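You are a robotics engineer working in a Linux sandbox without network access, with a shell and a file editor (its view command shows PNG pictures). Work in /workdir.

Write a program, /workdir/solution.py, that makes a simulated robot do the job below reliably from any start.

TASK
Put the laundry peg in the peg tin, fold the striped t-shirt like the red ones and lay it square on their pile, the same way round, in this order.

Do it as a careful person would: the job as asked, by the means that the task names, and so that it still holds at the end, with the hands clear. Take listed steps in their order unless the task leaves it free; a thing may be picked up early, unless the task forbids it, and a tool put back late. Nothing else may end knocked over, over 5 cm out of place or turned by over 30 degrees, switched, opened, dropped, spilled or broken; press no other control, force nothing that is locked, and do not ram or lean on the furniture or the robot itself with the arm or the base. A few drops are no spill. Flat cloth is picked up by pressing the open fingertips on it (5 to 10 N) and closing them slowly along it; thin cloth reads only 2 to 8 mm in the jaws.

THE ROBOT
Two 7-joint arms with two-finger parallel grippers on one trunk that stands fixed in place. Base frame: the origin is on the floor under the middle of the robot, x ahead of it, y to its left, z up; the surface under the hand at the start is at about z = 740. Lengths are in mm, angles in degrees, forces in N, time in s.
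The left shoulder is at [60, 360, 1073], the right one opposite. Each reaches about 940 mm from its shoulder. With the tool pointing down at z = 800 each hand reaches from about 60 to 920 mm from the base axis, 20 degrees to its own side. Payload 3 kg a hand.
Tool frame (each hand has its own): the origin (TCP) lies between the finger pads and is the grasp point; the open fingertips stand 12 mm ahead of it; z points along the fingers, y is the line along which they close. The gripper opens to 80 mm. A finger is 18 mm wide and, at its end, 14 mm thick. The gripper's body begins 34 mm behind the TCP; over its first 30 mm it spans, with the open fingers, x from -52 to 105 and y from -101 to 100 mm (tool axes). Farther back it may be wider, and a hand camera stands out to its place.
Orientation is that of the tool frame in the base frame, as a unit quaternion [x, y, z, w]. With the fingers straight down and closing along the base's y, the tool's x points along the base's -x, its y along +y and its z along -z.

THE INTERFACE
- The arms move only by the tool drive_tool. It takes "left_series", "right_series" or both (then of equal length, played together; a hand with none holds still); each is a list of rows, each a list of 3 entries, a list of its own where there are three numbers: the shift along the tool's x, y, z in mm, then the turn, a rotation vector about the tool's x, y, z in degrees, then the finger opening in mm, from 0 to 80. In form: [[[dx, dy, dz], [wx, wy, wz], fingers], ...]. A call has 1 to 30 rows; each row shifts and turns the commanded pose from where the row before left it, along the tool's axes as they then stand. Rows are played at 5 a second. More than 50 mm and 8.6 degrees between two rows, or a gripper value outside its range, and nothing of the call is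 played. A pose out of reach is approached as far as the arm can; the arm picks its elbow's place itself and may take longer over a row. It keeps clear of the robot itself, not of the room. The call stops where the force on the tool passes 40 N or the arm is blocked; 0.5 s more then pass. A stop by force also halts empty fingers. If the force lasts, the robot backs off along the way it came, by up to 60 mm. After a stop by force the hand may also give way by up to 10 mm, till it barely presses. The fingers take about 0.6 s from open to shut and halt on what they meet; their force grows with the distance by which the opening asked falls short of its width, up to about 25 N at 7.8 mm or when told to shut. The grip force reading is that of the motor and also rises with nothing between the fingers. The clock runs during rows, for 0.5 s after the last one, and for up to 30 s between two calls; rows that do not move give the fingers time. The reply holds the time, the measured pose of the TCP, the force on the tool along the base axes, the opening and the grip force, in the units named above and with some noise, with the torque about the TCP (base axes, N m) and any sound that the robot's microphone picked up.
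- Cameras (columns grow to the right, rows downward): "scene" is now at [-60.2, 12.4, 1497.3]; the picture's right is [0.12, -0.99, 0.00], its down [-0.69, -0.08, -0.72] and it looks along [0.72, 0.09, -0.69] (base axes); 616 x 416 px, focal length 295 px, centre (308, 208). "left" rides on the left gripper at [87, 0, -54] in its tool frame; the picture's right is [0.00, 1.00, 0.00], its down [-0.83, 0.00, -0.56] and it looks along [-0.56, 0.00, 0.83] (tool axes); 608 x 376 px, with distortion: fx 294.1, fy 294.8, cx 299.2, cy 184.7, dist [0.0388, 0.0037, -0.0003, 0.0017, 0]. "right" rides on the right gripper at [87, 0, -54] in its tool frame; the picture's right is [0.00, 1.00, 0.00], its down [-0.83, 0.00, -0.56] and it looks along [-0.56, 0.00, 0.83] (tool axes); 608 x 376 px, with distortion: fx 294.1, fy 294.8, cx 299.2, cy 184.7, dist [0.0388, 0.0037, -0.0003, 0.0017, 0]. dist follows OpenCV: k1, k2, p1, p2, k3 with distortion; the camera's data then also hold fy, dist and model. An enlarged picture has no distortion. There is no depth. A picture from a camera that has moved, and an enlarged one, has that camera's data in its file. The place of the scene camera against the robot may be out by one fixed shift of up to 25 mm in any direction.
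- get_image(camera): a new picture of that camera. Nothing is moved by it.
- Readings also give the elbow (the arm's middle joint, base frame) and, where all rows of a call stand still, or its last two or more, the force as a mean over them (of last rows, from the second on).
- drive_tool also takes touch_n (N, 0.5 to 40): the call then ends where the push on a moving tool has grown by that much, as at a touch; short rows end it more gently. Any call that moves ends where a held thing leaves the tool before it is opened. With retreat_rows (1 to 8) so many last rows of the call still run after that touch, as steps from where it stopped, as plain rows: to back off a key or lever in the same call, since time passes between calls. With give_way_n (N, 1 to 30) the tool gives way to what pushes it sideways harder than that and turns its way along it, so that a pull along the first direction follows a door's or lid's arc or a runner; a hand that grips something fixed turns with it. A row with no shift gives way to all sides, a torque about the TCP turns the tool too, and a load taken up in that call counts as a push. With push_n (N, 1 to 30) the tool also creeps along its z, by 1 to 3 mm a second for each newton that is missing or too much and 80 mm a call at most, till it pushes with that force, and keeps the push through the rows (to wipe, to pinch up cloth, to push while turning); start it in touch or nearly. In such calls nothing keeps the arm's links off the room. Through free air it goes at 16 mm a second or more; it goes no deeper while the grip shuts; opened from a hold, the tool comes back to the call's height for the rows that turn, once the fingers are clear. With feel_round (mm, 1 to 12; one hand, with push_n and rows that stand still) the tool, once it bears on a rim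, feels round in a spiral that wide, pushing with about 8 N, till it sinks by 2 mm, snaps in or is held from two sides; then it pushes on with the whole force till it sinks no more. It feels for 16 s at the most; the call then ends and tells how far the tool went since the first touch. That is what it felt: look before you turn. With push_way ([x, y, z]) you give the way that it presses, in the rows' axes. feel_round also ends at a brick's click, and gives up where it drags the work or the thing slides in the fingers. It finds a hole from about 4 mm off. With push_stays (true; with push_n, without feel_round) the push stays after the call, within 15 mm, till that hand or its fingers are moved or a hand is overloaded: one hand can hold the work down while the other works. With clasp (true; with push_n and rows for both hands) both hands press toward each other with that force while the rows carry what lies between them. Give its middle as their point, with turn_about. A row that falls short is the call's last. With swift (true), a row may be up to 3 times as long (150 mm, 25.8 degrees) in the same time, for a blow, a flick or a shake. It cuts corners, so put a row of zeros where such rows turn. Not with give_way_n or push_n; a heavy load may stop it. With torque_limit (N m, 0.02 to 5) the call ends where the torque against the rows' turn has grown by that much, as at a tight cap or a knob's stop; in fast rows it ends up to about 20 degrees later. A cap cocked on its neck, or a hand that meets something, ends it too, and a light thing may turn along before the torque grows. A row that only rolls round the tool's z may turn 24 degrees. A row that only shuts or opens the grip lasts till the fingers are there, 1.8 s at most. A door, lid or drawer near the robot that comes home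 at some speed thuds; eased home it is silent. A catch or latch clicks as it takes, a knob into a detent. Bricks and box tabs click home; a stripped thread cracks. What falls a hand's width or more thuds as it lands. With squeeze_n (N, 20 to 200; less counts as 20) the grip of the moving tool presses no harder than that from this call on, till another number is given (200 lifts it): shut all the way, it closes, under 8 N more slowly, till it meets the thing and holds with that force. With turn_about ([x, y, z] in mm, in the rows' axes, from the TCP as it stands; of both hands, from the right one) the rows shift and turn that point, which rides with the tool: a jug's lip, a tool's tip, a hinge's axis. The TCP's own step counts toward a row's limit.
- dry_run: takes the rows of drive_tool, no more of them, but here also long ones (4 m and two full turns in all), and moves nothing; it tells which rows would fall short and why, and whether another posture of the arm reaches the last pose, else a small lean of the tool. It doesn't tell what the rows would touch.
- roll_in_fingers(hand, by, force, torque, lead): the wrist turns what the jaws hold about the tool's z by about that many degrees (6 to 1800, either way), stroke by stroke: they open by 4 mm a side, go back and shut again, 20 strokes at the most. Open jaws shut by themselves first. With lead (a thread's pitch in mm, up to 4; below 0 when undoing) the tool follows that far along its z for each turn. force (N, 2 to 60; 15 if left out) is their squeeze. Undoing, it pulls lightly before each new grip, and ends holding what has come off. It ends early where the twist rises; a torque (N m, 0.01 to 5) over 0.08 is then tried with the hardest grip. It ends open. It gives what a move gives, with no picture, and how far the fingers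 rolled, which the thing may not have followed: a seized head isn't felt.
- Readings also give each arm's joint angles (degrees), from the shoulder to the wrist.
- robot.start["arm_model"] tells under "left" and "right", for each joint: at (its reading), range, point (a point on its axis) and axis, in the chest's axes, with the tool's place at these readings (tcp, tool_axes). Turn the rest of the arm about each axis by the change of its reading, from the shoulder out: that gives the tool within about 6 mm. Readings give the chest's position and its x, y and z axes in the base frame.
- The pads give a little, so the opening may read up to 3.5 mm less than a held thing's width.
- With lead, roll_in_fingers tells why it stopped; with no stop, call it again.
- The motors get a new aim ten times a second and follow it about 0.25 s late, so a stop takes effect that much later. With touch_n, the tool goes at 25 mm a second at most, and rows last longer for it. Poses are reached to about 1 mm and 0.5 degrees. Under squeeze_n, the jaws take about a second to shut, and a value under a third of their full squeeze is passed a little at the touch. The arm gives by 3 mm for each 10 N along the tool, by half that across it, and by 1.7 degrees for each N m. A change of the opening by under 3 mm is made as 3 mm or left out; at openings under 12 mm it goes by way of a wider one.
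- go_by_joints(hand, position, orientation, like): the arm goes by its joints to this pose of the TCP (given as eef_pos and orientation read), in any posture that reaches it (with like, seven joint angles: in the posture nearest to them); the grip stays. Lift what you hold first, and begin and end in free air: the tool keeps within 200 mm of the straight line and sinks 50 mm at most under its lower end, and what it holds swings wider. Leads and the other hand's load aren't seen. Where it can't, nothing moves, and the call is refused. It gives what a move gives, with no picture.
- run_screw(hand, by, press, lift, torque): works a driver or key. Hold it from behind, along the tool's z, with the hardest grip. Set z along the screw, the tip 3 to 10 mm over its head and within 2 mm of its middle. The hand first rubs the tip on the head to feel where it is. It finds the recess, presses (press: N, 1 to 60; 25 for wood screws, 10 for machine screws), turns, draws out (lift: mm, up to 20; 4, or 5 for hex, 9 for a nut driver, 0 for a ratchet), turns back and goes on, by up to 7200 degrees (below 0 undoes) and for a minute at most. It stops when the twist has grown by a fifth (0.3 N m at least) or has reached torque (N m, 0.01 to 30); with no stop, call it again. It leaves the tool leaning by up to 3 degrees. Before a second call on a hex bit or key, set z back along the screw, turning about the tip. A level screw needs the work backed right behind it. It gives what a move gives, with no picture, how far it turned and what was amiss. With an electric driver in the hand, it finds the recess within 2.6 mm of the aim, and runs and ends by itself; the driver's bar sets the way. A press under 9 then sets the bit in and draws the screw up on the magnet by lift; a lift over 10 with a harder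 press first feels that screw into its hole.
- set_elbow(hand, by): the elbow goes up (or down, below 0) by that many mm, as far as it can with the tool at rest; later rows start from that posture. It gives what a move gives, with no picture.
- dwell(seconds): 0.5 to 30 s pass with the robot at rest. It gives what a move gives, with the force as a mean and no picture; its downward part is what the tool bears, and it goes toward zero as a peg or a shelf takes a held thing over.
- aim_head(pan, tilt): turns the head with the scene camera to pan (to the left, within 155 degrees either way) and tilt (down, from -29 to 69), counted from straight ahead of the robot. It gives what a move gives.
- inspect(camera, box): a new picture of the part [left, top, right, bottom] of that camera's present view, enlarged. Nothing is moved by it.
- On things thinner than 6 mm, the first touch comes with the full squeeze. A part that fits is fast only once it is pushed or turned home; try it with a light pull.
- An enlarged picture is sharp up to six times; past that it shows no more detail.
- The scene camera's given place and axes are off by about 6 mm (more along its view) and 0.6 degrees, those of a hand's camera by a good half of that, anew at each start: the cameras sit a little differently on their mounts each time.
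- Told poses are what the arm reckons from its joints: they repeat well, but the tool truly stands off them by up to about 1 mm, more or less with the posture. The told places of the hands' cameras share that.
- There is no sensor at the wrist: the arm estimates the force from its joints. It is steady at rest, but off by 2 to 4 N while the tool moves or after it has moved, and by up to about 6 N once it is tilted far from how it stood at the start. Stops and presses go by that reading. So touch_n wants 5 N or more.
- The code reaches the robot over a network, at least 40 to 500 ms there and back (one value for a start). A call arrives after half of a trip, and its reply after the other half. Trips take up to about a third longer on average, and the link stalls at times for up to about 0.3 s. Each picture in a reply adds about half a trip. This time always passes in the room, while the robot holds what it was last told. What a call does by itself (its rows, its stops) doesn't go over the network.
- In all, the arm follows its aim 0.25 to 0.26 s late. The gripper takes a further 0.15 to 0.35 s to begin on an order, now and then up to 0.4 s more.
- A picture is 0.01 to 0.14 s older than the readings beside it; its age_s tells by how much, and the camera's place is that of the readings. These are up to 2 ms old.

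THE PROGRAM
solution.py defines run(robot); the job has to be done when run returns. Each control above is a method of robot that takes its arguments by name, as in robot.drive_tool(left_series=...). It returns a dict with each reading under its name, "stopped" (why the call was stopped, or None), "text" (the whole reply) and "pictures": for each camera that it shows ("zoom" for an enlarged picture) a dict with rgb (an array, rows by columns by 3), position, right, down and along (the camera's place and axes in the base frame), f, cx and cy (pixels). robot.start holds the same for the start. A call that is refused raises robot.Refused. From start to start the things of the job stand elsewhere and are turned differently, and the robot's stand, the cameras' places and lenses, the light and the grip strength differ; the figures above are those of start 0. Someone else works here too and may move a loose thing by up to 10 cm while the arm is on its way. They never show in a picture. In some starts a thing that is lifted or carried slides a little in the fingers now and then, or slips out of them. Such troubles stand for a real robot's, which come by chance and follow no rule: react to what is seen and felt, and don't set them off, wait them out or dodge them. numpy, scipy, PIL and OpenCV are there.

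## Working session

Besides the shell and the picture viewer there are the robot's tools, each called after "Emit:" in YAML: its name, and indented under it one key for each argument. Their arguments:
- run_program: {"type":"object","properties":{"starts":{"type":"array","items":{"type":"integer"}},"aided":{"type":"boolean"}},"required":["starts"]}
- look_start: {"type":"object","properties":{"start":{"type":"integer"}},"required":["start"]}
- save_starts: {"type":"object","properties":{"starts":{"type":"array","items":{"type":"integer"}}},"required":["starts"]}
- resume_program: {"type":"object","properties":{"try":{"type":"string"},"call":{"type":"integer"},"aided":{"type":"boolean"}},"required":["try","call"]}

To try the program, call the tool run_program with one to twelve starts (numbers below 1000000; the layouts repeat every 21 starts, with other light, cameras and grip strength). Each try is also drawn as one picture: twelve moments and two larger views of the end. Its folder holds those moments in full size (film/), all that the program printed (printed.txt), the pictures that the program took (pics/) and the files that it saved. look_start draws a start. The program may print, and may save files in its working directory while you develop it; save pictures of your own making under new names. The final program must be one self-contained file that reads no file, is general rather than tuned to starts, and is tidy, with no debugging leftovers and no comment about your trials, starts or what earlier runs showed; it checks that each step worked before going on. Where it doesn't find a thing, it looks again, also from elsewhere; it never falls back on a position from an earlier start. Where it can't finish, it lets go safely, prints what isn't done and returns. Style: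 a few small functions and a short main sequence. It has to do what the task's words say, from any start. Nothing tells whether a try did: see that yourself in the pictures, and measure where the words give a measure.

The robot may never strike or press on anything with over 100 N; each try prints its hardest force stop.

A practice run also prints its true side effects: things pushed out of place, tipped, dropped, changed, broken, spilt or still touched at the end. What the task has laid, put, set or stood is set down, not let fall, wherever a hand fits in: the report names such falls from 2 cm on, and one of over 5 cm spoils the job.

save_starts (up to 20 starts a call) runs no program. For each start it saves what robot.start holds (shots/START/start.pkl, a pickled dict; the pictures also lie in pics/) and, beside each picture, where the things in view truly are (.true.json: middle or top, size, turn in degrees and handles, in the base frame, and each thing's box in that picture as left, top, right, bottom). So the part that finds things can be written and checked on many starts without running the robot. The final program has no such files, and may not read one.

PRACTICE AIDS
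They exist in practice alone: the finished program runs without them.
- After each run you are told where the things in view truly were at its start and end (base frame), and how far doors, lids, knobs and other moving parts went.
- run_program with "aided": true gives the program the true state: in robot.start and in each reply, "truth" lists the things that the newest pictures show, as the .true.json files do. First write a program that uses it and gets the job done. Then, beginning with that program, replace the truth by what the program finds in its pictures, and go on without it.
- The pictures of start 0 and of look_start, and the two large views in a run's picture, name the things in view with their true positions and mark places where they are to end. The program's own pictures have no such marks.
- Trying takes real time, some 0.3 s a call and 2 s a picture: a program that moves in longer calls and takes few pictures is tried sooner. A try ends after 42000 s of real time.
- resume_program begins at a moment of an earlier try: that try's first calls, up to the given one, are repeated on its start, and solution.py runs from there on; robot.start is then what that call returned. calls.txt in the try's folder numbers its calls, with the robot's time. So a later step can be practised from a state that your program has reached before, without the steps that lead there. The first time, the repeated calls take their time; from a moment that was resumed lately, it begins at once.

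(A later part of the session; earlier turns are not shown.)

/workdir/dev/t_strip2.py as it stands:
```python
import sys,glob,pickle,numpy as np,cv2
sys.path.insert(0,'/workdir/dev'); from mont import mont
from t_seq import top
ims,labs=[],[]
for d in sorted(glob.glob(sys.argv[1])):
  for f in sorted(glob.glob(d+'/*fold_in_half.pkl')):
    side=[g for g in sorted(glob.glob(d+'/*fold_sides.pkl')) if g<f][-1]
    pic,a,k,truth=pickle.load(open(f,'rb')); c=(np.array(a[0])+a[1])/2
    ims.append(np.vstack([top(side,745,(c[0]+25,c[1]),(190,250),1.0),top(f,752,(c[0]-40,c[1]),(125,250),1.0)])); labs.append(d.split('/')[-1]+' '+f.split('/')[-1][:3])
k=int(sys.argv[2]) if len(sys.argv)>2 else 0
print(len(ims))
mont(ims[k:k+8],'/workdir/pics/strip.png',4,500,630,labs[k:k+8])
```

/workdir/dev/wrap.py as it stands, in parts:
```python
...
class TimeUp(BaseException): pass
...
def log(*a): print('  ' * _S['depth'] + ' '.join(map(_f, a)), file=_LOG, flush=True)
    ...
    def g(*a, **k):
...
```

```bash
cd /workdir && python3 dev/t_strip2.py 'runs/028_start*' 0; cp pics/strip.png pics/strip028.png; grep -n -A14 "< lies_true True" runs/034_start100/log.txt | cut -c1-330; grep -n -A14 "< lies_true True" runs/034_start88/log.txt | cut -c1-330;  grep -n -A14 "< lies_true True" runs/028_start63/log.txt | cut -c1-330
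```

```text
12
243:  < lies_true True
244-  > pinch_far_side . . [..] {h:Lie([612.6, -240.9],86.3),s:Lie([559.6, -208.1],77.5)} True
245-    #130 t269.2 r7352 swift L[842,73,760] F[-2,0,0] w39.9 g0 q[12,73,13,54,-6,36,-32] R[771,-232,762] F[-2,0,-1] w39.9 g0 q[-8,59,23,79,-27,48,-63] 
246-    #131 t271.8 r7422 push_n L[824,75,758] F[-1,0,5] w2.3 g39 q[11,68,12,64,-6,30,-31] R[752,-229,755] F[1,0,6] w2.3 g39 q[-8,56,23,85,-28,45,-61] 
247-  > fold_side . Lie([614.1, -251.0],88.2) {l:(199.70,352.70),r:(137.42,14.45)} 1
248-    #132 t275.6 r7599 L[627,102,782] F[-1,-5,1] w2.3 g38 q[17,37,6,117,-31,15,-42] R[652,-237,767] F[0,2,0] w2.3 g39 q[-4,38,12,119,-43,13,-43] 
249-    #133 t277.9 r7704 L[592,103,877] F[-1,1,0] w19.4 g0 q[14,21,11,127,-26,22,-44] R[620,-238,865] F[0,-1,-1] w19.4 g0 q[-12,22,22,130,-34,18,-50] 
250-> fold_in_half . .
251-  #134 t280.1 r7724 swift L[470,435,1020] F[0,-2,-2] w80.2 g0 q[-9,-19,-2,147,0,52,-55] R[625,-14,1153] F[0,-1,0] w79.8 g0 q[13,28,24,69,-6,93,36] 
252-    truth (615.00,-2.00,750.00) ((639.00,-184.00,754.00),(609.00,-231.00,746.00),(628.00,73.00,752.00),(622.00,98.00,771.00)) neck (628.00,179.00,742.00) open 0.41 top 790.00 {c:((553.00,-233.00,753.00),(682.00,-208.00,749.00),(681.00,192.00,742.00),(540.00,167.00,750.00))}
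253-    view v30_fold_in_half
254-  < outline_of ([618.2, -27.0],416.00,160.00,90.00)
255-  !  fold_in_half the sides are not folded neatly
256-> let_go . .
257-  #136 t281.9 r7733 L[470,435,1080] F[-2,1,-1] w80.2 g0 q[-8,-23,-2,142,-1,62,-55] R[625,-14,1212] F[0,-1,0] w79.8 g0 q[16,32,24,53,-7,104,36] 
191:  < lies_true True
192-  > pinch_far_side . . [..] {h:Lie([612.5, -249.9],87.1),s:Lie([588.2, -248.4],86.0)} True
193-    #99 t180.0 r4075 swift L[825,73,761] F[0,0,-1] w39.8 g0 q[10,73,14,53,4,44,-69] R[771,-241,761] F[0,-1,2] w39.8 g0 q[-6,57,20,80,-24,46,-66] 
194-    #100 t183.2 r4171 push_n L[807,72,759] F[-1,-1,6] w3.0 g17 q[9,68,15,63,4,39,-70] R[750,-240,754] F[-1,1,2] w2.3 g41 q[-7,55,20,86,-24,43,-64] 
195-  > fold_side . Lie([617.9, -251.9],89.8) {l:(187.53,352.70),r:(132.55,14.45)} 1
196-    #101 t186.0 r4255 L[633,102,780] F[0,0,0] w3.0 g17 q[26,38,-3,117,-17,13,-50] R[663,-237,770] F[0,0,2] w2.3 g41 q[-2,39,10,118,-38,13,-48] 
197-    #102 t188.1 r4312 L[599,100,879] F[0,-1,0] w20.0 g0 q[26,21,0,126,-16,22,-51] R[628,-238,865] F[1,0,0] w20.5 g0 q[-10,22,20,129,-30,19,-55] 
198-> fold_in_half . .
199-  #103 t190.2 r4317 swift L[470,434,1019] F[-1,-2,0] w79.8 g0 q[6,-20,-16,147,-7,52,-50] R[621,-14,1152] F[-1,0,2] w79.6 g0 q[15,26,21,70,-4,92,35] 
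200-    truth (618.00,-17.00,748.00) ((646.00,-246.00,751.00),(600.00,-237.00,748.00),(577.00,105.00,751.00),(648.00,107.00,769.00)) neck (626.00,172.00,742.00) open 0.49 top 779.00 {c:((533.00,-240.00,753.00),(703.00,-244.00,742.00),(676.00,179.00,742.00),(530.00,162.00,754.00))}
201-    view v24_fold_in_half
202-  < outline_of ([612.2, -40.1],420.57,178.65,90.33)
203-  < bulge 9.28
204-  > pinch_right_end . . [..] ([612.2, -40.1],420.57,178.65,90.33) right <function side_by_side at 0x7fb640e60680> 30 13
205-    #105 t192.5 r4324 swift L[380,520,1100] F[1,0,-1] w79.8 g0 q[-10,-37,-15,148,-9,68,-18] R[382,-521,1099] F[0,2,2] w79.6 g0 q[-14,-36,-11,148,-7,68,-20] 
199:  < lies_true True
200-  > fold_side . Lie([612.8, -245.4],88.8) {l:(172.71,352.70),r:(140.22,14.45)} 1.00
201-    #94 t189.7 r3866 L[648,107,780] F[-1,0,0] w3.1 g9 q[22,39,0,114,-20,15,-50] R[663,-232,766] F[0,-1,0] w2.9 g31 q[-2,39,11,117,-39,14,-46] 
202-    #95 t191.8 r3940 L[615,108,880] F[-2,0,1] w20.0 g0 q[20,22,4,123,-18,22,-52] R[630,-232,866] F[0,-1,0] w19.8 g0 q[-9,22,20,128,-31,19,-52] 
203-< fold_sides 88.82
204-> fold_in_half . . 88.82
205-  #96 t194.0 r3955 swift L[471,450,1020] F[0,0,-1] w80.1 g0 q[-1,-19,-12,146,-5,52,-54] R[628,0,1153] F[0,-2,0] w79.8 g0 q[17,30,21,64,-5,95,36] 
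206-    truth (620.00,-13.00,750.00) ((656.00,-233.00,747.00),(563.00,-236.00,744.00),(633.00,90.00,752.00),(659.00,85.00,759.00)) neck (625.00,180.00,745.00) open 0.51 top 786.00 {c:((524.00,-243.00,751.00),(709.00,-237.00,743.00),(696.00,163.00,751.00),(529.00,153.00,760.00))}
207-    view v23_fold_in_half
208-  < outline_of ([618.8, -35.2],423.35,187.80,88.82)
209-  > pinch_right_end . . [..] ([618.8, -35.2],423.35,187.80,88.82) right 30 13
210-    #98 t196.7 r3966 swift L[380,520,1100] F[0,-1,0] w80.1 g0 q[-15,-36,-10,148,-6,68,-21] R[378,-519,1097] F[1,-2,1] w79.8 g0 q[-15,-37,-11,149,-7,68,-20] 
211-    #99 t199.3 r3976 swift L[538,-113,882] F[-1,0,0] w80.1 g0 q[26,31,18,112,-38,23,47] R[691,-364,883] F[0,-1,0] w79.8 g0 q[-1,38,1,88,-2,73,-2] 
212-    #100 t201.0 r4009 swift L[540,-243,766] F[-1,-1,1] w45.0 g0 q[41,59,13,80,-40,28,53] R[690,-234,765] F[-3,0,0] w44.7 g0 q[8,52,4,83,-1,65,7] 
213-    #101 t204.0 r4165 push_n L[545,-223,758] F[0,1,8] w3.1 g31 q[40,58,12,83,-40,25,53] R[688,-211,759] F[-2,0,8] w2.1 g31 q[9,53,4,82,-1,65,9] 
```

View /workdir/pics/strip028.png

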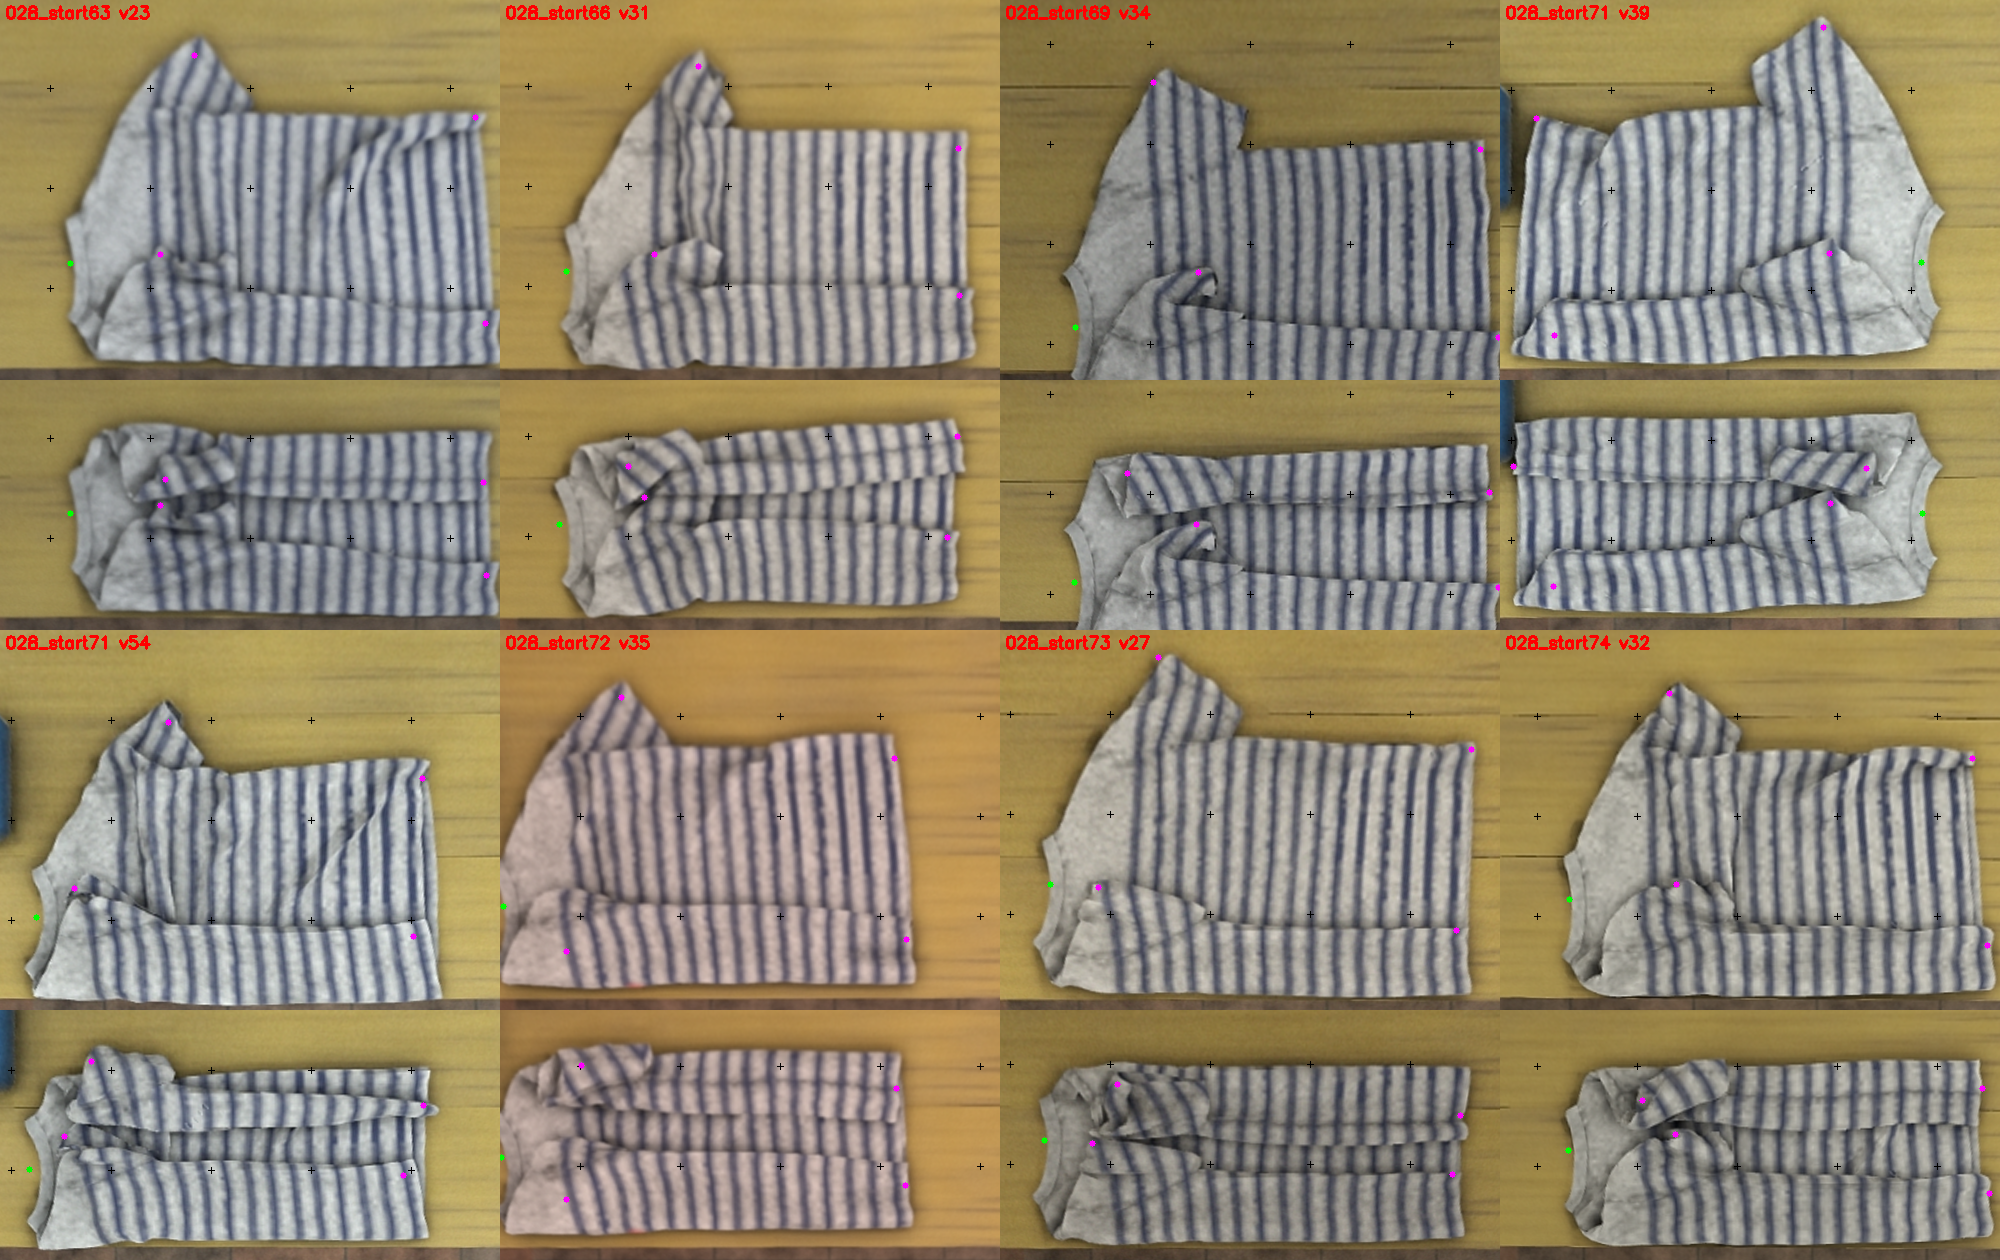

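```bash
cd /workdir && cat > dev/t_far.py <<'E'
import sys,glob,re,numpy as np
for d in sorted(glob.glob(sys.argv[1])):
    L=open(d+'/log.txt').read().split('\n')
    for i,l in enumerate(L):
        if '> fold_side' in l and re.search(r'\} 1(\.00)?$',l.strip()) and 'lay_across' not in ''.join(L[i-3:i]):
            m=re.search(r'Lie\(\[([-\d.]+), ([-\d.]+)\],([-\d.]+)\)',l); o=np.array([float(m[1]),float(m[2])]); a=np.radians(float(m[3]))
            if a<0: continue
            ax=np.array([[np.sin(a),-np.cos(a)],[np.cos(a),np.sin(a)]])
            def pos(s): return {h:(ax@(np.array([int(x),int(y)])-o)).round().astype(int).tolist()+[int(z)] for h,x,y,z in re.findall(r'([LR])\[(-?\d+),(-?\d+),(\d+)\]',s)}
            pin=[s for s in L[i-6:i] if 'push_n' in s]
            P={}; [P.update(pos(s)) for s in pin]
            land=L[i+1]; Q=pos(land)
            w=re.findall(r' w([\d.]+) g(\d+)',land); F=re.findall(r'F(\[[^]]*\])',land)
            out=next((s for s in L[i:i+12] if 'outline_of' in s),'')
            try: print(d[5:],'pinch',P,'land',Q,'span %.0f -> %.0f'%tuple(np.linalg.norm(np.subtract(X['L'],X['R'])) for X in (P,Q)),w,F,out.split('],')[-1])
            except KeyError: pass
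E
python3 dev/t_far.py 'runs/028_start*'; python3 dev/t_far.py 'runs/034_start*'; for d in runs/034_start*; do echo $d $(grep -m1 -A4 "lies_true True" $d/log.txt | grep -o "#[0-9]* t[0-9.]* r[0-9]*" | head -1) $(grep -o "#[0-9]* t[0-9.]* r[0-9]*" $d/log.txt | tail -1); done; nproc; uptime
```

```text
028_start63 pinch {'L': [172, 340, 757], 'R': [141, 34, 755]} land {'L': [28, 353, 780], 'R': [50, 14, 766]} span 308 -> 340 [('3.1', '9'), ('2.9', '31')] ['[-1,0,0]', '[0,-1,0]'] 423.35,187.80,88.82)
028_start66 pinch {'L': [162, 301, 756], 'R': [121, 18, 755]} land {'L': [40, 353, 780], 'R': [68, 16, 767]} span 286 -> 338 [('3.5', '24'), ('2.5', '24')] ['[0,-3,-2]', '[0,4,-1]'] 399.60,182.01,92.19)
028_start69 pinch {'L': [161, 345, 757], 'R': [135, 24, 755]} land {'L': [42, 353, 780], 'R': [55, 15, 767]} span 322 -> 338 [('2.2', '11'), ('2.1', '37')] ['[1,0,2]', '[1,0,0]'] 418.58,194.30,91.45)
028_start71 pinch {'L': [149, 313, 758], 'R': [130, 25, 755]} land {'L': [53, 353, 780], 'R': [60, 14, 767]} span 289 -> 339 [('3.1', '13'), ('2.3', '44')] ['[1,-1,0]', '[1,4,-3]'] 398.69,193.43,91.22)
028_start72 pinch {'L': [150, 327, 755], 'R': [132, 33, 754]} land {'L': [50, 353, 778], 'R': [60, 13, 766]} span 295 -> 340 [('3.6', '8'), ('2.3', '34')] ['[1,-2,-1]', '[0,2,0]'] 408.79,187.38,91.19)
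028_start73 pinch {'L': [179, 324, 756], 'R': [142, 10, 754]} land {'L': [21, 352, 780], 'R': [49, 14, 767]} span 316 -> 339 [('2.3', '15'), ('3.0', '33')] ['[1,1,0]', '[0,0,0]'] 425.78,179.83,89.58)
028_start74 pinch {'L': [156, 339, 754], 'R': [128, 32, 755]} land {'L': [44, 353, 778], 'R': [62, 13, 766]} span 308 -> 341 [('3.8', '34'), ('2.5', '34')] ['[1,1,-1]', '[0,0,-1]'] 418.58,186.00,90.00)
028_start77 pinch {'L': [182, 313, 757], 'R': [144, 16, 755]} land {'L': [19, 353, 780], 'R': [46, 14, 768]} span 299 -> 340 [('2.8', '26'), ('2.5', '26')] ['[-1,-1,0]', '[0,0,1]'] 415.68,179.46,91.51)
028_start82 pinch {'L': [178, 336, 756], 'R': [137, 14, 755]} land {'L': [23, 353, 781], 'R': [53, 15, 765]} span 325 -> 340 [('2.5', '9'), ('3.1', '30')] ['[0,0,1]', '[0,2,1]'] 433.06,182.71,87.80)
028_start83 pinch {'L': [159, 315, 756], 'R': [134, 23, 755]} land {'L': [42, 353, 778], 'R': [58, 15, 769]} span 293 -> 338 [('3.3', '8'), ('3.0', '25')] ['[0,0,0]', '[-2,-1,-2]'] 412.00,182.00,90.00)
034_start100 pinch {'L': [200, 332, 758], 'R': [137, 26, 755]} land {'L': [2, 353, 782], 'R': [37, 15, 767]} span 312 -> 340 [('2.3', '38'), ('2.3', '39')] ['[-1,-5,1]', '[0,2,0]'] 416.00,160.00,90.00)
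034_start85 pinch {'L': [198, 305, 758], 'R': [144, 26, 755]} land {'L': [3, 351, 781], 'R': [30, 14, 766]} span 284 -> 338 [('2.5', '24'), ('2.2', '24')] ['[2,-4,1]', '[-1,4,-1]'] 400.95,162.58,95.44)
034_start85 pinch {'L': [192, 324, 758], 'R': [134, 40, 756]} land {'L': [8, 352, 782], 'R': [41, 16, 766]} span 290 -> 338 [('3.4', '24'), ('1.9', '24')] ['[1,-5,2]', '[-1,5,-1]'] 414.56,163.57,92.25)
034_start86 pinch {'L': [196, 298, 758], 'R': [134, 29, 753]} land {'L': [6, 354, 780], 'R': [41, 14, 766]} span 276 -> 342 [('2.6', '40'), ('2.6', '40')] ['[0,-1,1]', '[-3,3,-2]'] 408.60,167.60,93.69)
034_start86 pinch {'L': [185, 291, 758], 'R': [113, 15, 753]} land {'L': [15, 354, 780], 'R': [62, 14, 764]} span 285 -> 344 [('2.2', '40'), ('2.2', '40')] ['[-2,0,-1]', '[-2,4,-2]'] 403.58,177.98,90.35)
034_start88 pinch {'L': [188, 325, 759], 'R': [132, 12, 754]} land {'L': [14, 354, 780], 'R': [45, 15, 770]} span 318 -> 341 [('3.0', '17'), ('2.3', '41')] ['[0,0,0]', '[0,0,2]'] 420.57,178.65,90.33)
034_start89 pinch {'L': [160, 300, 757], 'R': [115, 19, 755]} land {'L': [42, 352, 779], 'R': [61, 17, 766]} span 285 -> 336 [('2.9', '28'), ('2.6', '38')] ['[1,-5,0]', '[-1,6,0]'] 418.92,172.47,91.56)
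034_start90 pinch {'L': [168, 295, 757], 'R': [129, 33, 755]} land {'L': [32, 351, 781], 'R': [48, 17, 767]} span 265 -> 335 [('4.1', '24'), ('2.7', '24')] ['[2,-7,-1]', '[-1,6,2]'] 388.75,152.52,97.59)
034_start91 pinch {'L': [177, 298, 758], 'R': [143, 34, 754]} land {'L': [23, 352, 781], 'R': [34, 16, 767]} span 266 -> 336 [('2.6', '32'), ('2.0', '31')] ['[0,-3,1]', '[0,3,1]'] 410.19,172.14,96.87)
034_start92 pinch {'L': [181, 295, 759], 'R': [131, 16, 755]} land {'L': [21, 352, 782], 'R': [44, 14, 767]} span 283 -> 339 [('2.3', '32'), ('2.5', '32')] ['[0,-3,1]', '[0,1,2]'] 393.19,164.55,94.65)
034_start96 pinch {'L': [183, 329, 757], 'R': [142, 45, 755]} land {'L': [18, 353, 780], 'R': [34, 15, 767]} span 287 -> 339 [('2.7', '28'), ('2.5', '28')] ['[1,-1,0]', '[-1,2,1]'] 415.92,161.78,91.29)
034_start96 pinch {'L': [168, 302, 758], 'R': [141, 33, 755]} land {'L': [33, 352, 781], 'R': [36, 16, 767]} span 270 -> 336 [('2.7', '5'), ('2.7', '28')] ['[1,-4,1]', '[0,4,0]'] 
034_start97 pinch {'L': [169, 326, 757], 'R': [138, 26, 754]} land {'L': [32, 354, 778], 'R': [38, 14, 766]} span 302 -> 340 [('3.3', '29'), ('2.4', '29')] ['[0,0,0]', '[2,0,1]'] 422.29,178.16,90.69)
034_start99 pinch {'L': [188, 314, 757], 'R': [125, 29, 755]} land {'L': [10, 353, 779], 'R': [50, 13, 766]} span 292 -> 343 [('2.2', '8'), ('3.2', '22')] ['[1,-3,2]', '[-1,0,-1]'] 411.12,162.39,91.99)
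runs/034_start100 #130 t269.2 r7352 #229 t501.3 r12521
runs/034_start101 #156 t301.9 r6605
runs/034_start85 #91 t190.4 r4330 #316 t713.2 r14736
runs/034_start86 #173 t366.8 r9762 #366 t772.8 r15614
runs/034_start88 #99 t180.0 r4075 #173 t320.5 r6201
runs/034_start89 #215 t468.4 r10981 #355 t777.9 r15609
runs/034_start90 #137 t320.8 r7657 #225 t558.8 r12835
runs/034_start91 #123 t295.9 r7797 #219 t548.2 r13121
runs/034_start92 #150 t331.4 r8454 #207 t461.8 r10262
runs/034_start96 #97 t203.9 r5131 #224 t497.2 r12076
runs/034_start97 #201 t466.5 r10420 #255 t599.9 r12019
runs/034_start99 #93 t172.6 r4198 #207 t478.2 r12089
2
 12:22:21 up 1 day,  7:12,  0 users,  load average: 0.09, 0.06, 0.01
```

```bash
cd /workdir && python3 dev/t_strip2.py 'runs/034_start*' 8; python3 dev/story.py runs/034_start101 runs/034_start89 runs/034_start86 runs/034_start97 | cut -c1-200; cat runs/034_start101/printed.txt
```

```text
13
===== runs/034_start101
  #73/106 pinch_corner .
  #79/116 take_far_corner right
  #87/136 !!!! hang_taut the striped t-shirt is not in view 4.2/33 2.2/28
  #87/136 let_go .
  #91/144 v27 covers_pile False
  #93/147 v28 find_pile ([786.0,-501.8],229,189,-28.07)
  #93/147 pinch_corner .
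  #99/161 take_far_corner right
  #107/187 !!!! hang_taut it slipped out of the fingers 4.8/4 0.0/26
  #108/188 take_far_corner left
  #116/213 !!!! hang_taut the striped t-shirt is not in view 4.6/4 4.4/7
  #116/213 let_go .
  #120/221 v33 covers_pile False
  #122/223 v34 find_pile ([786.1,-501.9],229,189,-28.14)
  #122/223 pinch_corner .
  #128/233 take_far_corner right
  #136/258 !!!! hang_taut the striped t-shirt is not in view 2.6/33 3.7/33
  #136/258 let_go .
  #140/265 v38 covers_pile False
  #142/267 v39 find_pile ([786.3,-501.7],229,189,-28.14)
  #142/267 pinch_corner .
  #148/277 take_far_corner right
===== runs/034_start89
  #38/50 pinch_corner .
  #44/60 take_far_corner right
  #52/79 v15 433 0.35 [[253,334],[-141,182]] d250 b 3.6/38 2.6/29
  #52/79 regrip keep  left 
  #61/100 v17 354 0.22 [[199,365],[143,18]] d404 F 3.6/38 3.1/38
  #61/100 LAY False
  #66/113 v18 flatness 0.83
  #66/113 v18 near_crease (Lie([607.8,-316.1],77.9),41.07)
  #71/124 v19 384 0.21 [[184,378],[143,-6]] d446 b 2.3/11 2.3/38
  #71/124 LAY True
  #76/136 v20 flatness 0.97
  #76/136 v20 near_crease (Lie([638.4,-276.2],90.5),1.53)
  #81/146 v21 369 0.17 [[205,365],[154,-6]] d418 F 1.8/38 2.3/38
  #81/146 LAY True
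  #86/158 v22 flatness 0.99
  #86/158 v22 near_crease (Lie([638.7,-278.0],90.6),4.01)
  #86/158 v22 lies_true False
  #91/170 v23 370 0.16 [[187,365],[149,6]] d446 b 2.3/38 2.3/38
  #91/170 LAY True
  #96/182 v24 flatness 0.83
  #96/182 v24 near_crease (Lie([636.7,-268.2],89.9),2.10)
  #101/194 v25 376 0.21 [[221,352],[166,30]] d418 F 3.6/38 2.3/37
  #101/194 LAY True
  #106/207 v26 flatness 0.77
  #106/207 v26 near_crease (Lie([635.3,-282.2],89.9),3.15)
  #106/207 v26 lies_true False
  #111/218 v27 356 0.17 [[221,316],[166,-6]] d446 b 2.6/11 2.3/38
  #111/218 LAY False
  #116/232 v28 flatness 0.57
  #116/232 v28 near_crease (Lie([636.7,-268.2],90.2),2.46)
  #121/242 v29 370 0.19 [[205,365],[155,18]] d446 F 3.9/12 3.1/38
  #121/242 LAY True
  #126/255 v30 flatness 0.78
  #126/255 v30 near_crease (Lie([639.7,-295.9],90.9),1.87)
  #126/255 v30 lies_true False
  #131/266 v31 357 0.15 [[224,327],[160,0]] d446 b 2.9/39 2.1/38
  #131/266 LAY False
  #136/280 v32 flatness 0.67
  #136/280 v32 near_crease (Lie([634.6,-272.9],89.5),2.89)
  #141/291 v33 385 0.13 [[144,385],[142,-6]] d404 F 3.9/12 2.3/38
  #141/291 LAY True
  #146/305 v34 flatness 0.26
  #146/305 v34 near_crease (Lie([634.0,-286.6],89.7),9.04)
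  #151/315 v35 341 0.13 [[191,321],[166,0]] d404 b 4.2/38 2.6/38
  #151/315 LAY True
  #156/328 v36 flatness 0.25
  #156/328 pinch_corner .
  #162/336 take_far_corner left
  #170/360 v39 474 0.32 [[102,414],[-110,18]] d236 b 2.3/38 4.2/8
  #170/360 regrip keep  right 
  #179/382 v41 373 0.56 [[148,62],[5,343]] d334 F 2.1/38 4.2/7
  #181/384 take_far_corner left
  #189/409 v43 527 0.32 [[235,346],[-98,6]] d292 F 1.8/38 4.2/7
  #189/409 regrip keep  right 
  #198/428 v45 386 0.23 [[172,378],[93,6]] d390 b 1.0/38 4.2/7
  #198/428 LAY False
  #203/441 v46 flatness 0.54
  #203/441 v46 near_crease (Lie([643.4,-288.7],89.6),8.45)
  #208/452 v47 359 0.16 [[215,328],[154,-6]] d446 F 2.3/38 2.1/38
  #208/452 LAY True
  #213/465 v48 flatness 0.71
  #213/465 v48 near_crease (Lie([638.1,-295.9],90.3),2.18)
  #213/465 v48 lies_true True
  #218/477 fold_in_half .
  #219/479 v49 outline_of ([636.3,-77.7],418.92,172.47,91.56)
  #227/497 lay_on_pile .
  #228/500 v50 outline_of ([635.2,21.9],218.78,169.17,92.79)
  #230/502 v51 find_pile ([784.3,-538.7],229,189,9.87)
  #237/515 v52 find_pile ([652.4,-266.0],229,189,10.54)
  #239/517 carry_to_pile [..]
  #239/517 v53 outline_of ([637.6,26.2],214.39,172.25,98.13)
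  #273/581 v58 outline_of ([656.4,-274.2],234.76,190.37,9.46)
  #273/581 v58 overhang 11.64
  #275/582 v59 covers_pile True
  #275/582 move_shirt -8.19
  #275/582 pinch_corner .
  #284/604 v61 find_pile ([652.0,-261.9],229,189,11.07)
  #291/617 v62 find_pile ([783.5,-537.6],229,189,10.62)
  #291/617 pinch_corner .
  #297/625 take_far_corner right
  #305/649 v65 347 0.17 [[247,340],[-89,347]] d348 b 4.2/5 4.2/38
  #305/649 regrip keep  left 
  #314/673 !!!! hang_taut it slipped out of the fingers 2.6/0 3.1/14
  #315/675 take_far_corner right
  #323/700 v68 510 0.34 [[221,340],[-136,12]] d292 b 6.2/11 3.1/14
  #323/700 regrip keep  right 
  #332/722 v70 370 0.25 [[187,353],[87,-6]] d418 b 4.2/5 3.1/13
  #332/722 LAY False
  #337/736 v71 flatness 0.48
  #337/736 v71 near_crease (Lie([640.1,-270.2],91.1),8.80)
  #342/746 v72 311 0.14 [[215,328],[166,49]] d404 F 2.1/38 3.4/38
  #342/746 LAY True
  #347/758 v73 flatness 1
  #347/758 v73 near_crease (Lie([635.9,-334.2],89.3),4.53)
  #347/758 v73 lies_true False
  #352/769 v74 380 0.20 [[205,365],[131,0]] d446 b 2.3/8 2.6/38
  #352/769 LAY True
===== runs/034_start86
  #39/56 pinch_corner .
  #45/66 take_far_corner right
  #53/91 v15 371 0.37 [[215,259],[-152,183]] d236 F 5.9/11 1.9/41
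  #53/91 regrip keep  right 
  #62/109 v17 334 0.45 [[97,194],[-176,236]] d180 b 3.7/39 1.9/40
  #64/112 take_far_corner left
  #72/134 v19 371 0.22 [[129,174],[-175,315]] d250 b 3.3/40 3.3/4
  #72/134 regrip keep  left 
  #81/157 v21 377 0.53 [[92,180],[-204,296]] d250 b 3.3/40 4.4/9
  #83/159 take_far_corner right
  #91/181 v23 515 0.30 [[148,342],[-166,21]] d222 b 4.1/40 4.1/8
  #91/181 regrip keep  right 
  #100/199 v25 406 0.60 [[17,361],[-6,-6]] d320 b 1.9/40 4.1/8
  #102/201 take_far_corner left
  #104/206 !!!! take_far_corner stopped in row 5 (left hand): the held thing left t 0.0/31
  #105/207 pinch_corner .
  #110/217 take_far_corner right
  #118/238 v28 366 0.32 [[197,321],[-152,214]] d278 b 2.6/41 2.2/40
  #118/238 regrip keep  left 
  #127/256 v30 351 0.25 [[149,24],[166,317]] d320 b 2.6/40 3.7/40
  #127/256 regrip keep  left 
  #136/278 v32 473 0.36 [[116,336],[-160,-6]] d278 b 2.6/40 2.2/40
  #136/278 regrip keep  right 
  #145/297 v34 398 0.32 [[156,391],[142,30]] d362 F 1.9/40 2.2/40
  #145/297 LAY False
  #150/311 v35 flatness 0.30
  #150/311 v35 near_crease (Lie([638.5,-244.4],90.7),5.92)
  #155/324 v36 359 0.18 [[178,342],[166,-6]] d432 b 2.2/12 2.6/40
  #155/324 LAY True
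  #160/339 v37 flatness 1
  #160/339 v37 near_crease (Lie([617.4,-238.3],90.8),3.11)
  #166/350 v38 364 0.20 [[199,341],[149,-6]] d446 F 3.3/15 2.2/40
  #166/350 LAY True
  #171/364 v39 flatness 0.78
  #171/364 v39 near_crease (Lie([617.3,-254.0],89.5),3.27)
  #171/364 v39 lies_true True
  #176/376 fold_in_half .
  #177/378 v40 outline_of ([624.7,-28.9],408.60,167.60,93.69)
  #177/378 !!!! fold_in_half the sides are not folded neatly 79.9/0 79.9/0
  #177/378 let_go .
  #181/385 v41 covers_pile False
  #183/387 v42 find_pile ([770.6,-419.0],229,189,16.11)
  #183/387 pinch_corner .
  #189/396 take_far_corner right
  #197/416 v45 481 0.40 [[130,49],[-76,411]] d222 b 4.1/40 2.2/40
  #197/416 regrip keep  right 
  #206/434 v47 414 0.26 [[148,30],[84,414]] d306 b 3.0/40 2.2/40
  #206/434 regrip keep  left 
  #215/458 v49 490 0.26 [[124,24],[-206,361]] d264 b 3.0/40 4.4/8
  #215/458 regrip keep  right 
  #224/475 v51 409 0.24 [[154,360],[-255,299]] d348 b 3.0/40 4.4/8
  #224/475 regrip keep  left 
  #233/499 v53 526 0.40 [[172,342],[-148,12]] d250 b 3.0/40 4.1/5
  #233/499 regrip keep  right 
  #242/523 v55 374 0.28 [[203,309],[131,-6]] d404 b 4.4/9 4.1/6
  #242/523 LAY False
  #247/537 v56 flatness 0.68
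  #247/537 v56 near_crease (Lie([652.7,-220.7],94.6),3.89)
  #252/549 v57 378 0.21 [[209,346],[166,-6]] d446 F 1.9/40 2.2/40
  #252/549 LAY True
  #257/563 v58 flatness 0.81
  #257/563 v58 near_crease (Lie([621.5,-243.8],89.4),4.44)
  #257/563 v58 lies_true True
  #262/574 fold_in_half .
  #263/576 v59 outline_of ([627.2,-17.6],403.58,177.98,90.35)
  #271/594 lay_on_pile .
  #272/597 v60 outline_of ([635.1,81.9],214.39,187.65,96.71)
  #274/599 v61 find_pile ([771.0,-420.0],229,189,16.93)
  #281/610 v62 find_pile ([642.7,-242.5],229,189,9.66)
  #283/613 carry_to_pile [..]
  #283/613 v63 outline_of ([639.3,75.4],215.26,183.75,97.43)
  #323/694 v69 outline_of ([665.7,-244.7],241.26,209.71,1.85)
  #323/694 v69 overhang 41.63
  #325/696 v70 covers_pile True
  #325/696 move_shirt 38.39
  #325/696 pinch_corner .
  #334/717 v72 find_pile ([643.3,-249.1],229,189,8.97)
  #337/720 !!!! slide stopped in row 4 (right hand): the force on the tool passed i 79.9/0
  #337/720 !!!! draw_pile stopped in row 4 (right hand): the force on the tool pass 79.9/0
  #337/720 !!!! make_room stopped in row 4 (right hand): the force on the tool pass 79.9/0
  #337/720 let_go .
  #340/725 v73 covers_pile False
  #342/726 v74 find_pile ([643.1,-249.3],229,189,8.33)
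  #349/738 v75 find_pile ([769.9,-456.2],229,189,9.46)
  #349/738 pinch_corner .
  #355/747 take_far_corner right
  #363/767 v78 443 0.28 [[230,339],[-157,309]] d292 b 3.3/40 2.6/40
  #363/767 regrip keep  left 
===== runs/034_start97
  #55/84 pinch_corner .
  #61/98 take_far_corner left
  #69/120 v18 350 0.54 [[116,336],[-86,121]] d222 F 3.6/29 2.4/29
  #71/122 take_far_corner right
  #79/150 v20 504 0.40 [[87,-6],[-140,370]] d278 b 3.0/9 1.8/29
  #79/150 regrip keep  left 
  #88/174 v22 337 0.31 [[154,62],[156,391]] d390 F 3.0/9 3.9/10
  #88/174 regrip keep  left 
  #97/200 v24 495 0.26 [[154,43],[-116,394]] d250 F 2.7/9 3.9/4
  #99/203 take_far_corner right
  #107/229 v26 478 0.20 [[149,18],[-64,402]] d264 b 3.9/4 3.9/4
  #107/229 regrip keep  left 
  #116/250 !!!! hang_taut stopped in row 3 (left hand): the held thing left the too 0.0/22 2.4/29
  #117/252 take_far_corner right
  #125/272 v29 479 0.27 [[215,334],[-135,6]] d292 b 4.2/29 2.4/29
  #125/272 regrip keep  right 
  #134/292 v31 373 0.20 [[166,366],[106,-6]] d390 F 2.1/29 2.4/29
  #134/292 LAY False
  #139/306 v32 flatness 0.80
  #139/306 v32 near_crease (Lie([621.9,-259.0],88.6),11.74)
  #144/318 v33 392 0.28 [[199,359],[166,0]] d404 b 3.3/11 1.8/29
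  #144/318 LAY True
  #149/331 v34 flatness 0.77
  #149/331 v34 near_crease (Lie([622.2,-246.3],90.0),3.14)
  #154/342 v35 368 0.20 [[223,310],[142,-6]] d446 F 2.7/29 2.7/29
  #154/342 LAY False
  #159/357 v36 flatness 0.42
  #159/357 v36 near_crease (Lie([615.9,-263.7],87.3),7.70)
  #164/370 v37 389 0.23 [[197,346],[131,-6]] d446 b 3.6/5 2.1/29
  #164/370 LAY True
  #169/385 v38 flatness 0.61
  #169/385 v38 near_crease (Lie([616.5,-237.3],88.8),4.61)
  #174/396 v39 303 0.17 [[217,297],[166,-6]] d446 F 3.6/29 2.7/29
  #174/396 LAY False
  #179/410 v40 flatness 0.81
  #179/410 v40 near_crease (Lie([601.1,-272.2],86.7),8.37)
  #184/423 v41 390 0.21 [[199,359],[149,18]] d432 b 3.3/13 2.4/29
  #184/423 LAY True
  #189/437 v42 flatness 0.79
  #189/437 v42 near_crease (Lie([611.5,-247.9],88.2),2.69)
  #194/450 v43 373 0.14 [[199,353],[166,0]] d432 F 4.2/29 2.7/29
  #194/450 LAY True
  #199/463 v44 flatness 0.64
  #199/463 v44 near_crease (Lie([621.9,-242.5],89.6),2.08)
  #199/463 v44 lies_true True
  #204/474 fold_in_half .
  #205/477 v45 outline_of ([622.8,-24.7],422.29,178.16,90.69)
  #213/495 lay_on_pile .
  #214/498 v46 outline_of ([620.6,78.7],222,188,90)
  #216/501 v47 find_pile ([808.5,-457.8],229,189,10.30)
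  #223/515 v48 find_pile ([645.9,-241.4],229,189,10.62)
  #225/519 carry_to_pile [..]
  #225/519 v49 outline_of ([624.6,83.7],218,180,90)
  #240/558 v50 outline_of ([646.6,-250.1],248.28,190.68,11.73)
  #240/558 v50 overhang 12.34
  #250/592 v51 find_pile ([815.9,-348.6],229,189,15.26)
peg: it slipped out of the fingers
peg: the peg is not where it was
peg: the peg is not where it was
peg: the peg is not where it was
peg: the peg is not where it was
shirt: the striped t-shirt is not in view
shirt: the striped t-shirt is not in view
shirt: the striped t-shirt is not in view

             ~~^^^^^^^^^
  File "solution.py", line 853, in hang_taut
    return Hang(View(picture, low, high, x, 2.5, upright=True), arms.now('left').place, span)
  File "solution.py", line 367, in __init__
    self.depth = self.grid[self.seen, 1].max()
                 ~~~~~~~~~~~~~~~~~~~~~~~~~~~^^
    return umr_maximum(a, axis, None, out, keepdims, initial, where)
ValueError: zero-size array to reduction operation maximum which has no identity

sim time 301.9
```

View /workdir/pics/strip.png

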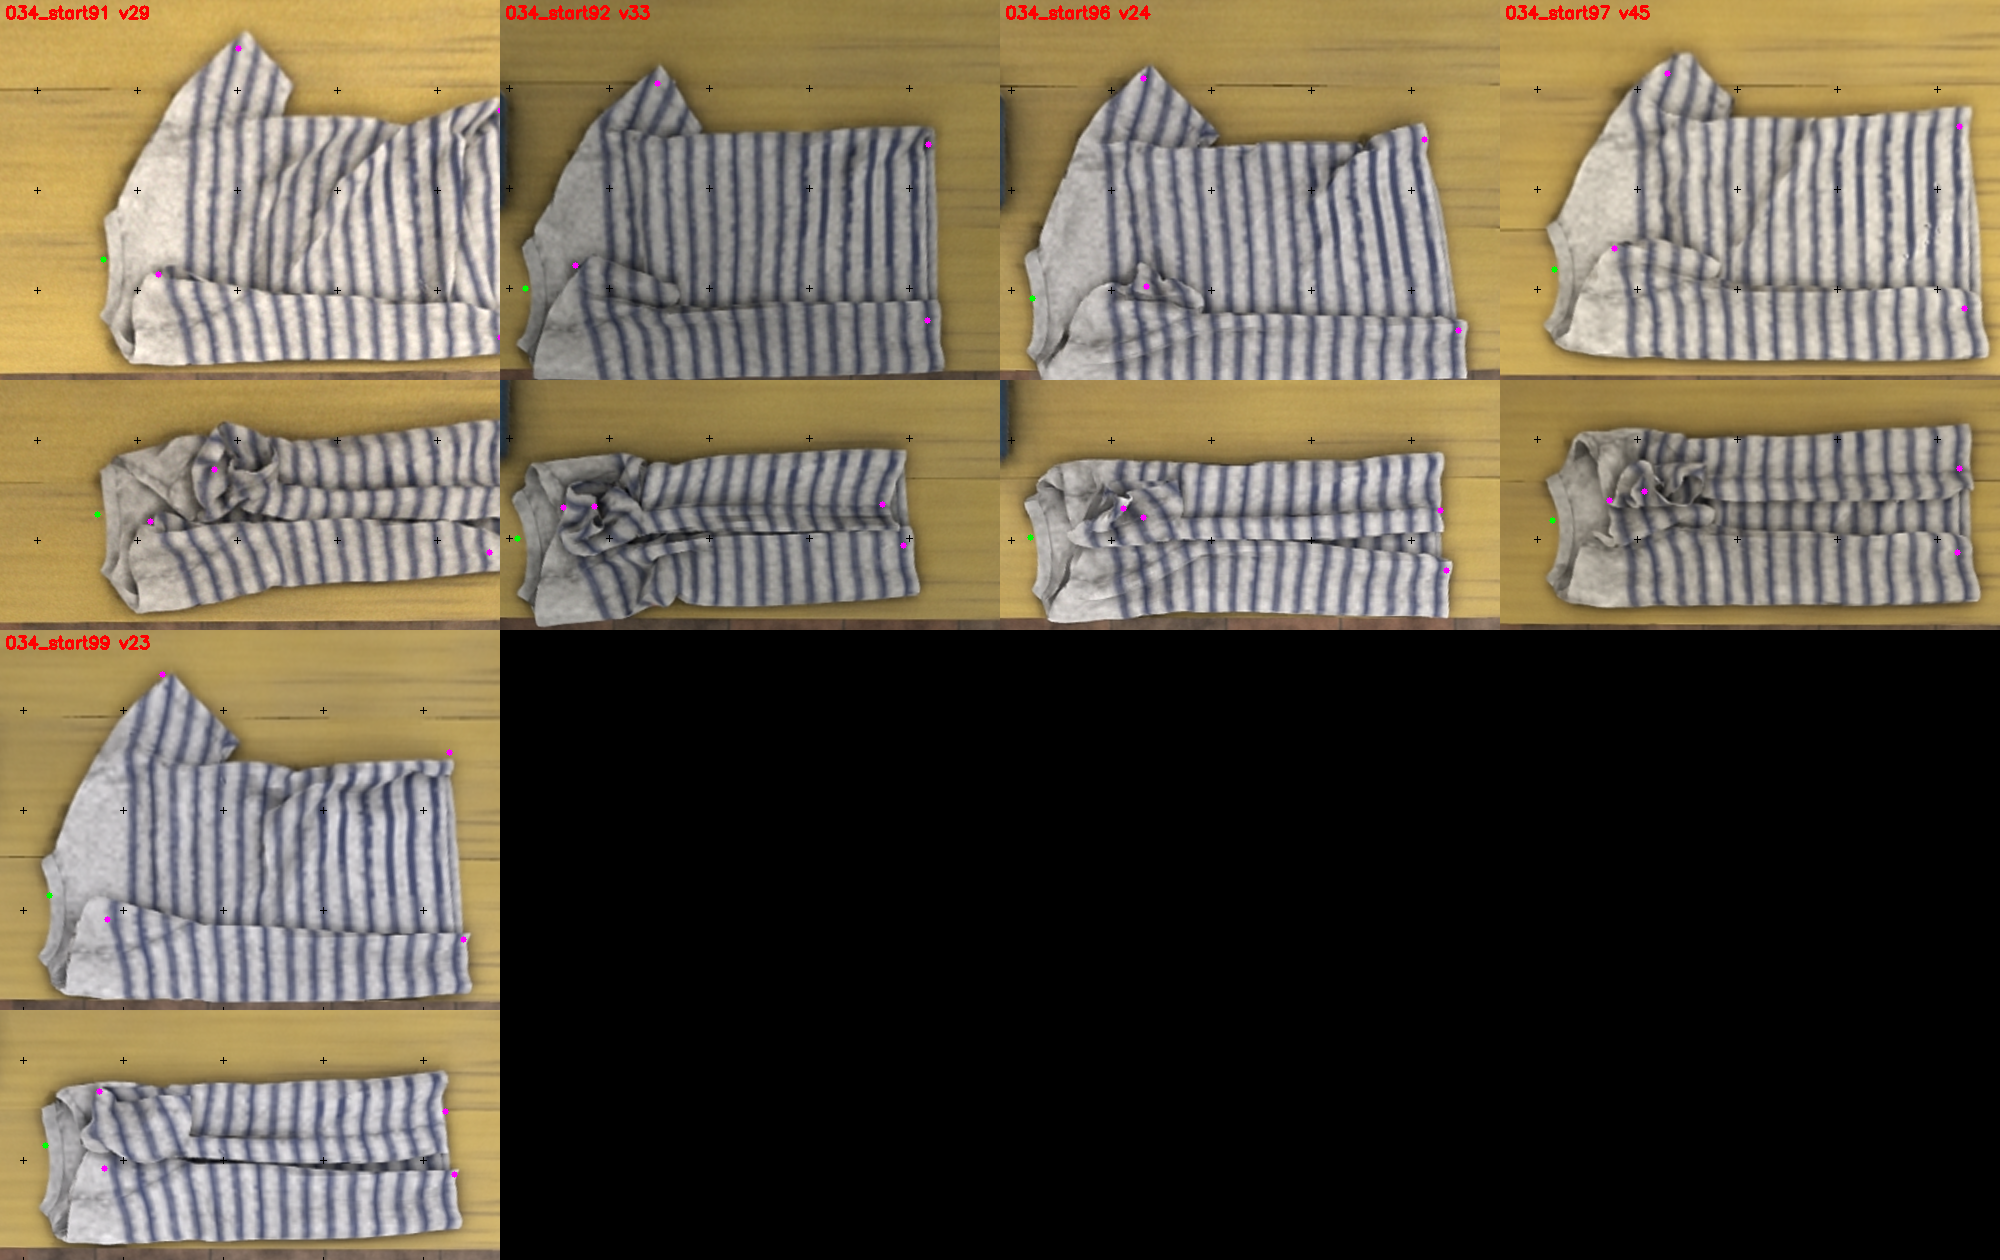

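```bash
cd /workdir && for d in runs/034_start* runs/028_start*; do echo $d $(stat -c '%y' $d/solution.py | cut -c12-19) $(stat -c '%y' $d/v01_.pkl | cut -c12-19) $(stat -c '%y' $d/log.txt | cut -c12-19) $(stat -c '%y' $d/film.png | cut -c12-19) $(grep -o "#[0-9]* t[0-9.]* r[0-9]*" $d/log.txt | tail -1); done; head -12 runs/034_start88/calls.txt | cut -c1-300; ls runs/034_start88/pics | head -8; ls runs/034_start88/pics | wc -l
```

```text
runs/034_start100 06:37:56 06:38:14 10:06:39 00:00:00 #229 t501.3 r12521
runs/034_start101 06:38:51 06:39:07 08:29:05 00:00:00 #156 t301.9 r6605
runs/034_start85 06:37:56 06:38:16 10:43:34 00:00:00 #316 t713.2 r14736
runs/034_start86 06:38:53 06:39:08 10:59:08 00:00:00 #366 t772.8 r15614
runs/034_start88 06:37:56 06:38:11 08:21:18 00:00:00 #173 t320.5 r6201
runs/034_start89 06:37:56 06:38:10 10:58:06 00:00:00 #355 t777.9 r15609
runs/034_start90 06:39:04 06:39:22 10:13:00 00:00:00 #225 t558.8 r12835
runs/034_start91 06:38:55 06:39:15 10:17:37 00:00:00 #219 t548.2 r13121
runs/034_start92 06:37:55 06:38:12 09:28:58 00:00:00 #207 t461.8 r10262
runs/034_start96 06:38:58 06:39:14 10:00:16 00:00:00 #224 t497.2 r12076
runs/034_start97 06:37:55 06:38:14 09:58:16 00:00:00 #255 t599.9 r12019
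runs/034_start99 06:38:57 06:39:11 10:00:26 00:00:00 #207 t478.2 r12089
runs/028_start63 23:48:01 23:48:16 01:48:17 00:00:00 #177 t350.5 r7213
runs/028_start66 23:48:01 23:48:19 02:40:21 00:00:00 #210 t512.4 r10336
runs/028_start69 23:47:19 23:47:31 02:23:35 00:00:00 #223 t427.0 r9375
runs/028_start71 23:47:16 23:47:30 03:17:20 00:00:00 #279 t601.7 r12602
runs/028_start72 23:48:01 23:48:19 02:08:13 00:00:00 #208 t441.1 r8409
runs/028_start73 23:47:53 23:48:10 02:32:08 00:00:00 #204 t492.0 r9853
runs/028_start74 23:48:01 23:48:19 02:23:18 00:00:00 #206 t462.5 r9314
runs/028_start75 23:47:14 23:47:32 02:22:32 00:00:00 #196 t440.2 r9317
runs/028_start77 23:47:17 23:47:32 01:47:40 00:00:00 #170 t355.0 r7222
runs/028_start79 23:48:01 23:48:19 02:28:01 00:00:00 #191 t411.7 r9596
runs/028_start82 23:47:17 23:47:34 02:04:28 00:00:00 #177 t421.8 r8229
runs/028_start83 23:47:17 23:47:32 02:13:24 00:00:00 #182 t424.0 r8766
1 1.7 s drive_tool
2 2.8 s aim_head
3 2.9 s get_image
4 3.0 s inspect
5 5.5 s drive_tool
6 5.5 s get_image
7 7.9 s drive_tool
8 7.9 s inspect
9 10.2 s drive_tool
10 10.2 s get_image
11 11.4 s drive_tool
12 11.5 s get_image
000_left.json
000_left.png
000_right.json
000_right.png
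000_scene.json
000_scene.png
003_scene.json
003_scene.png
84
```

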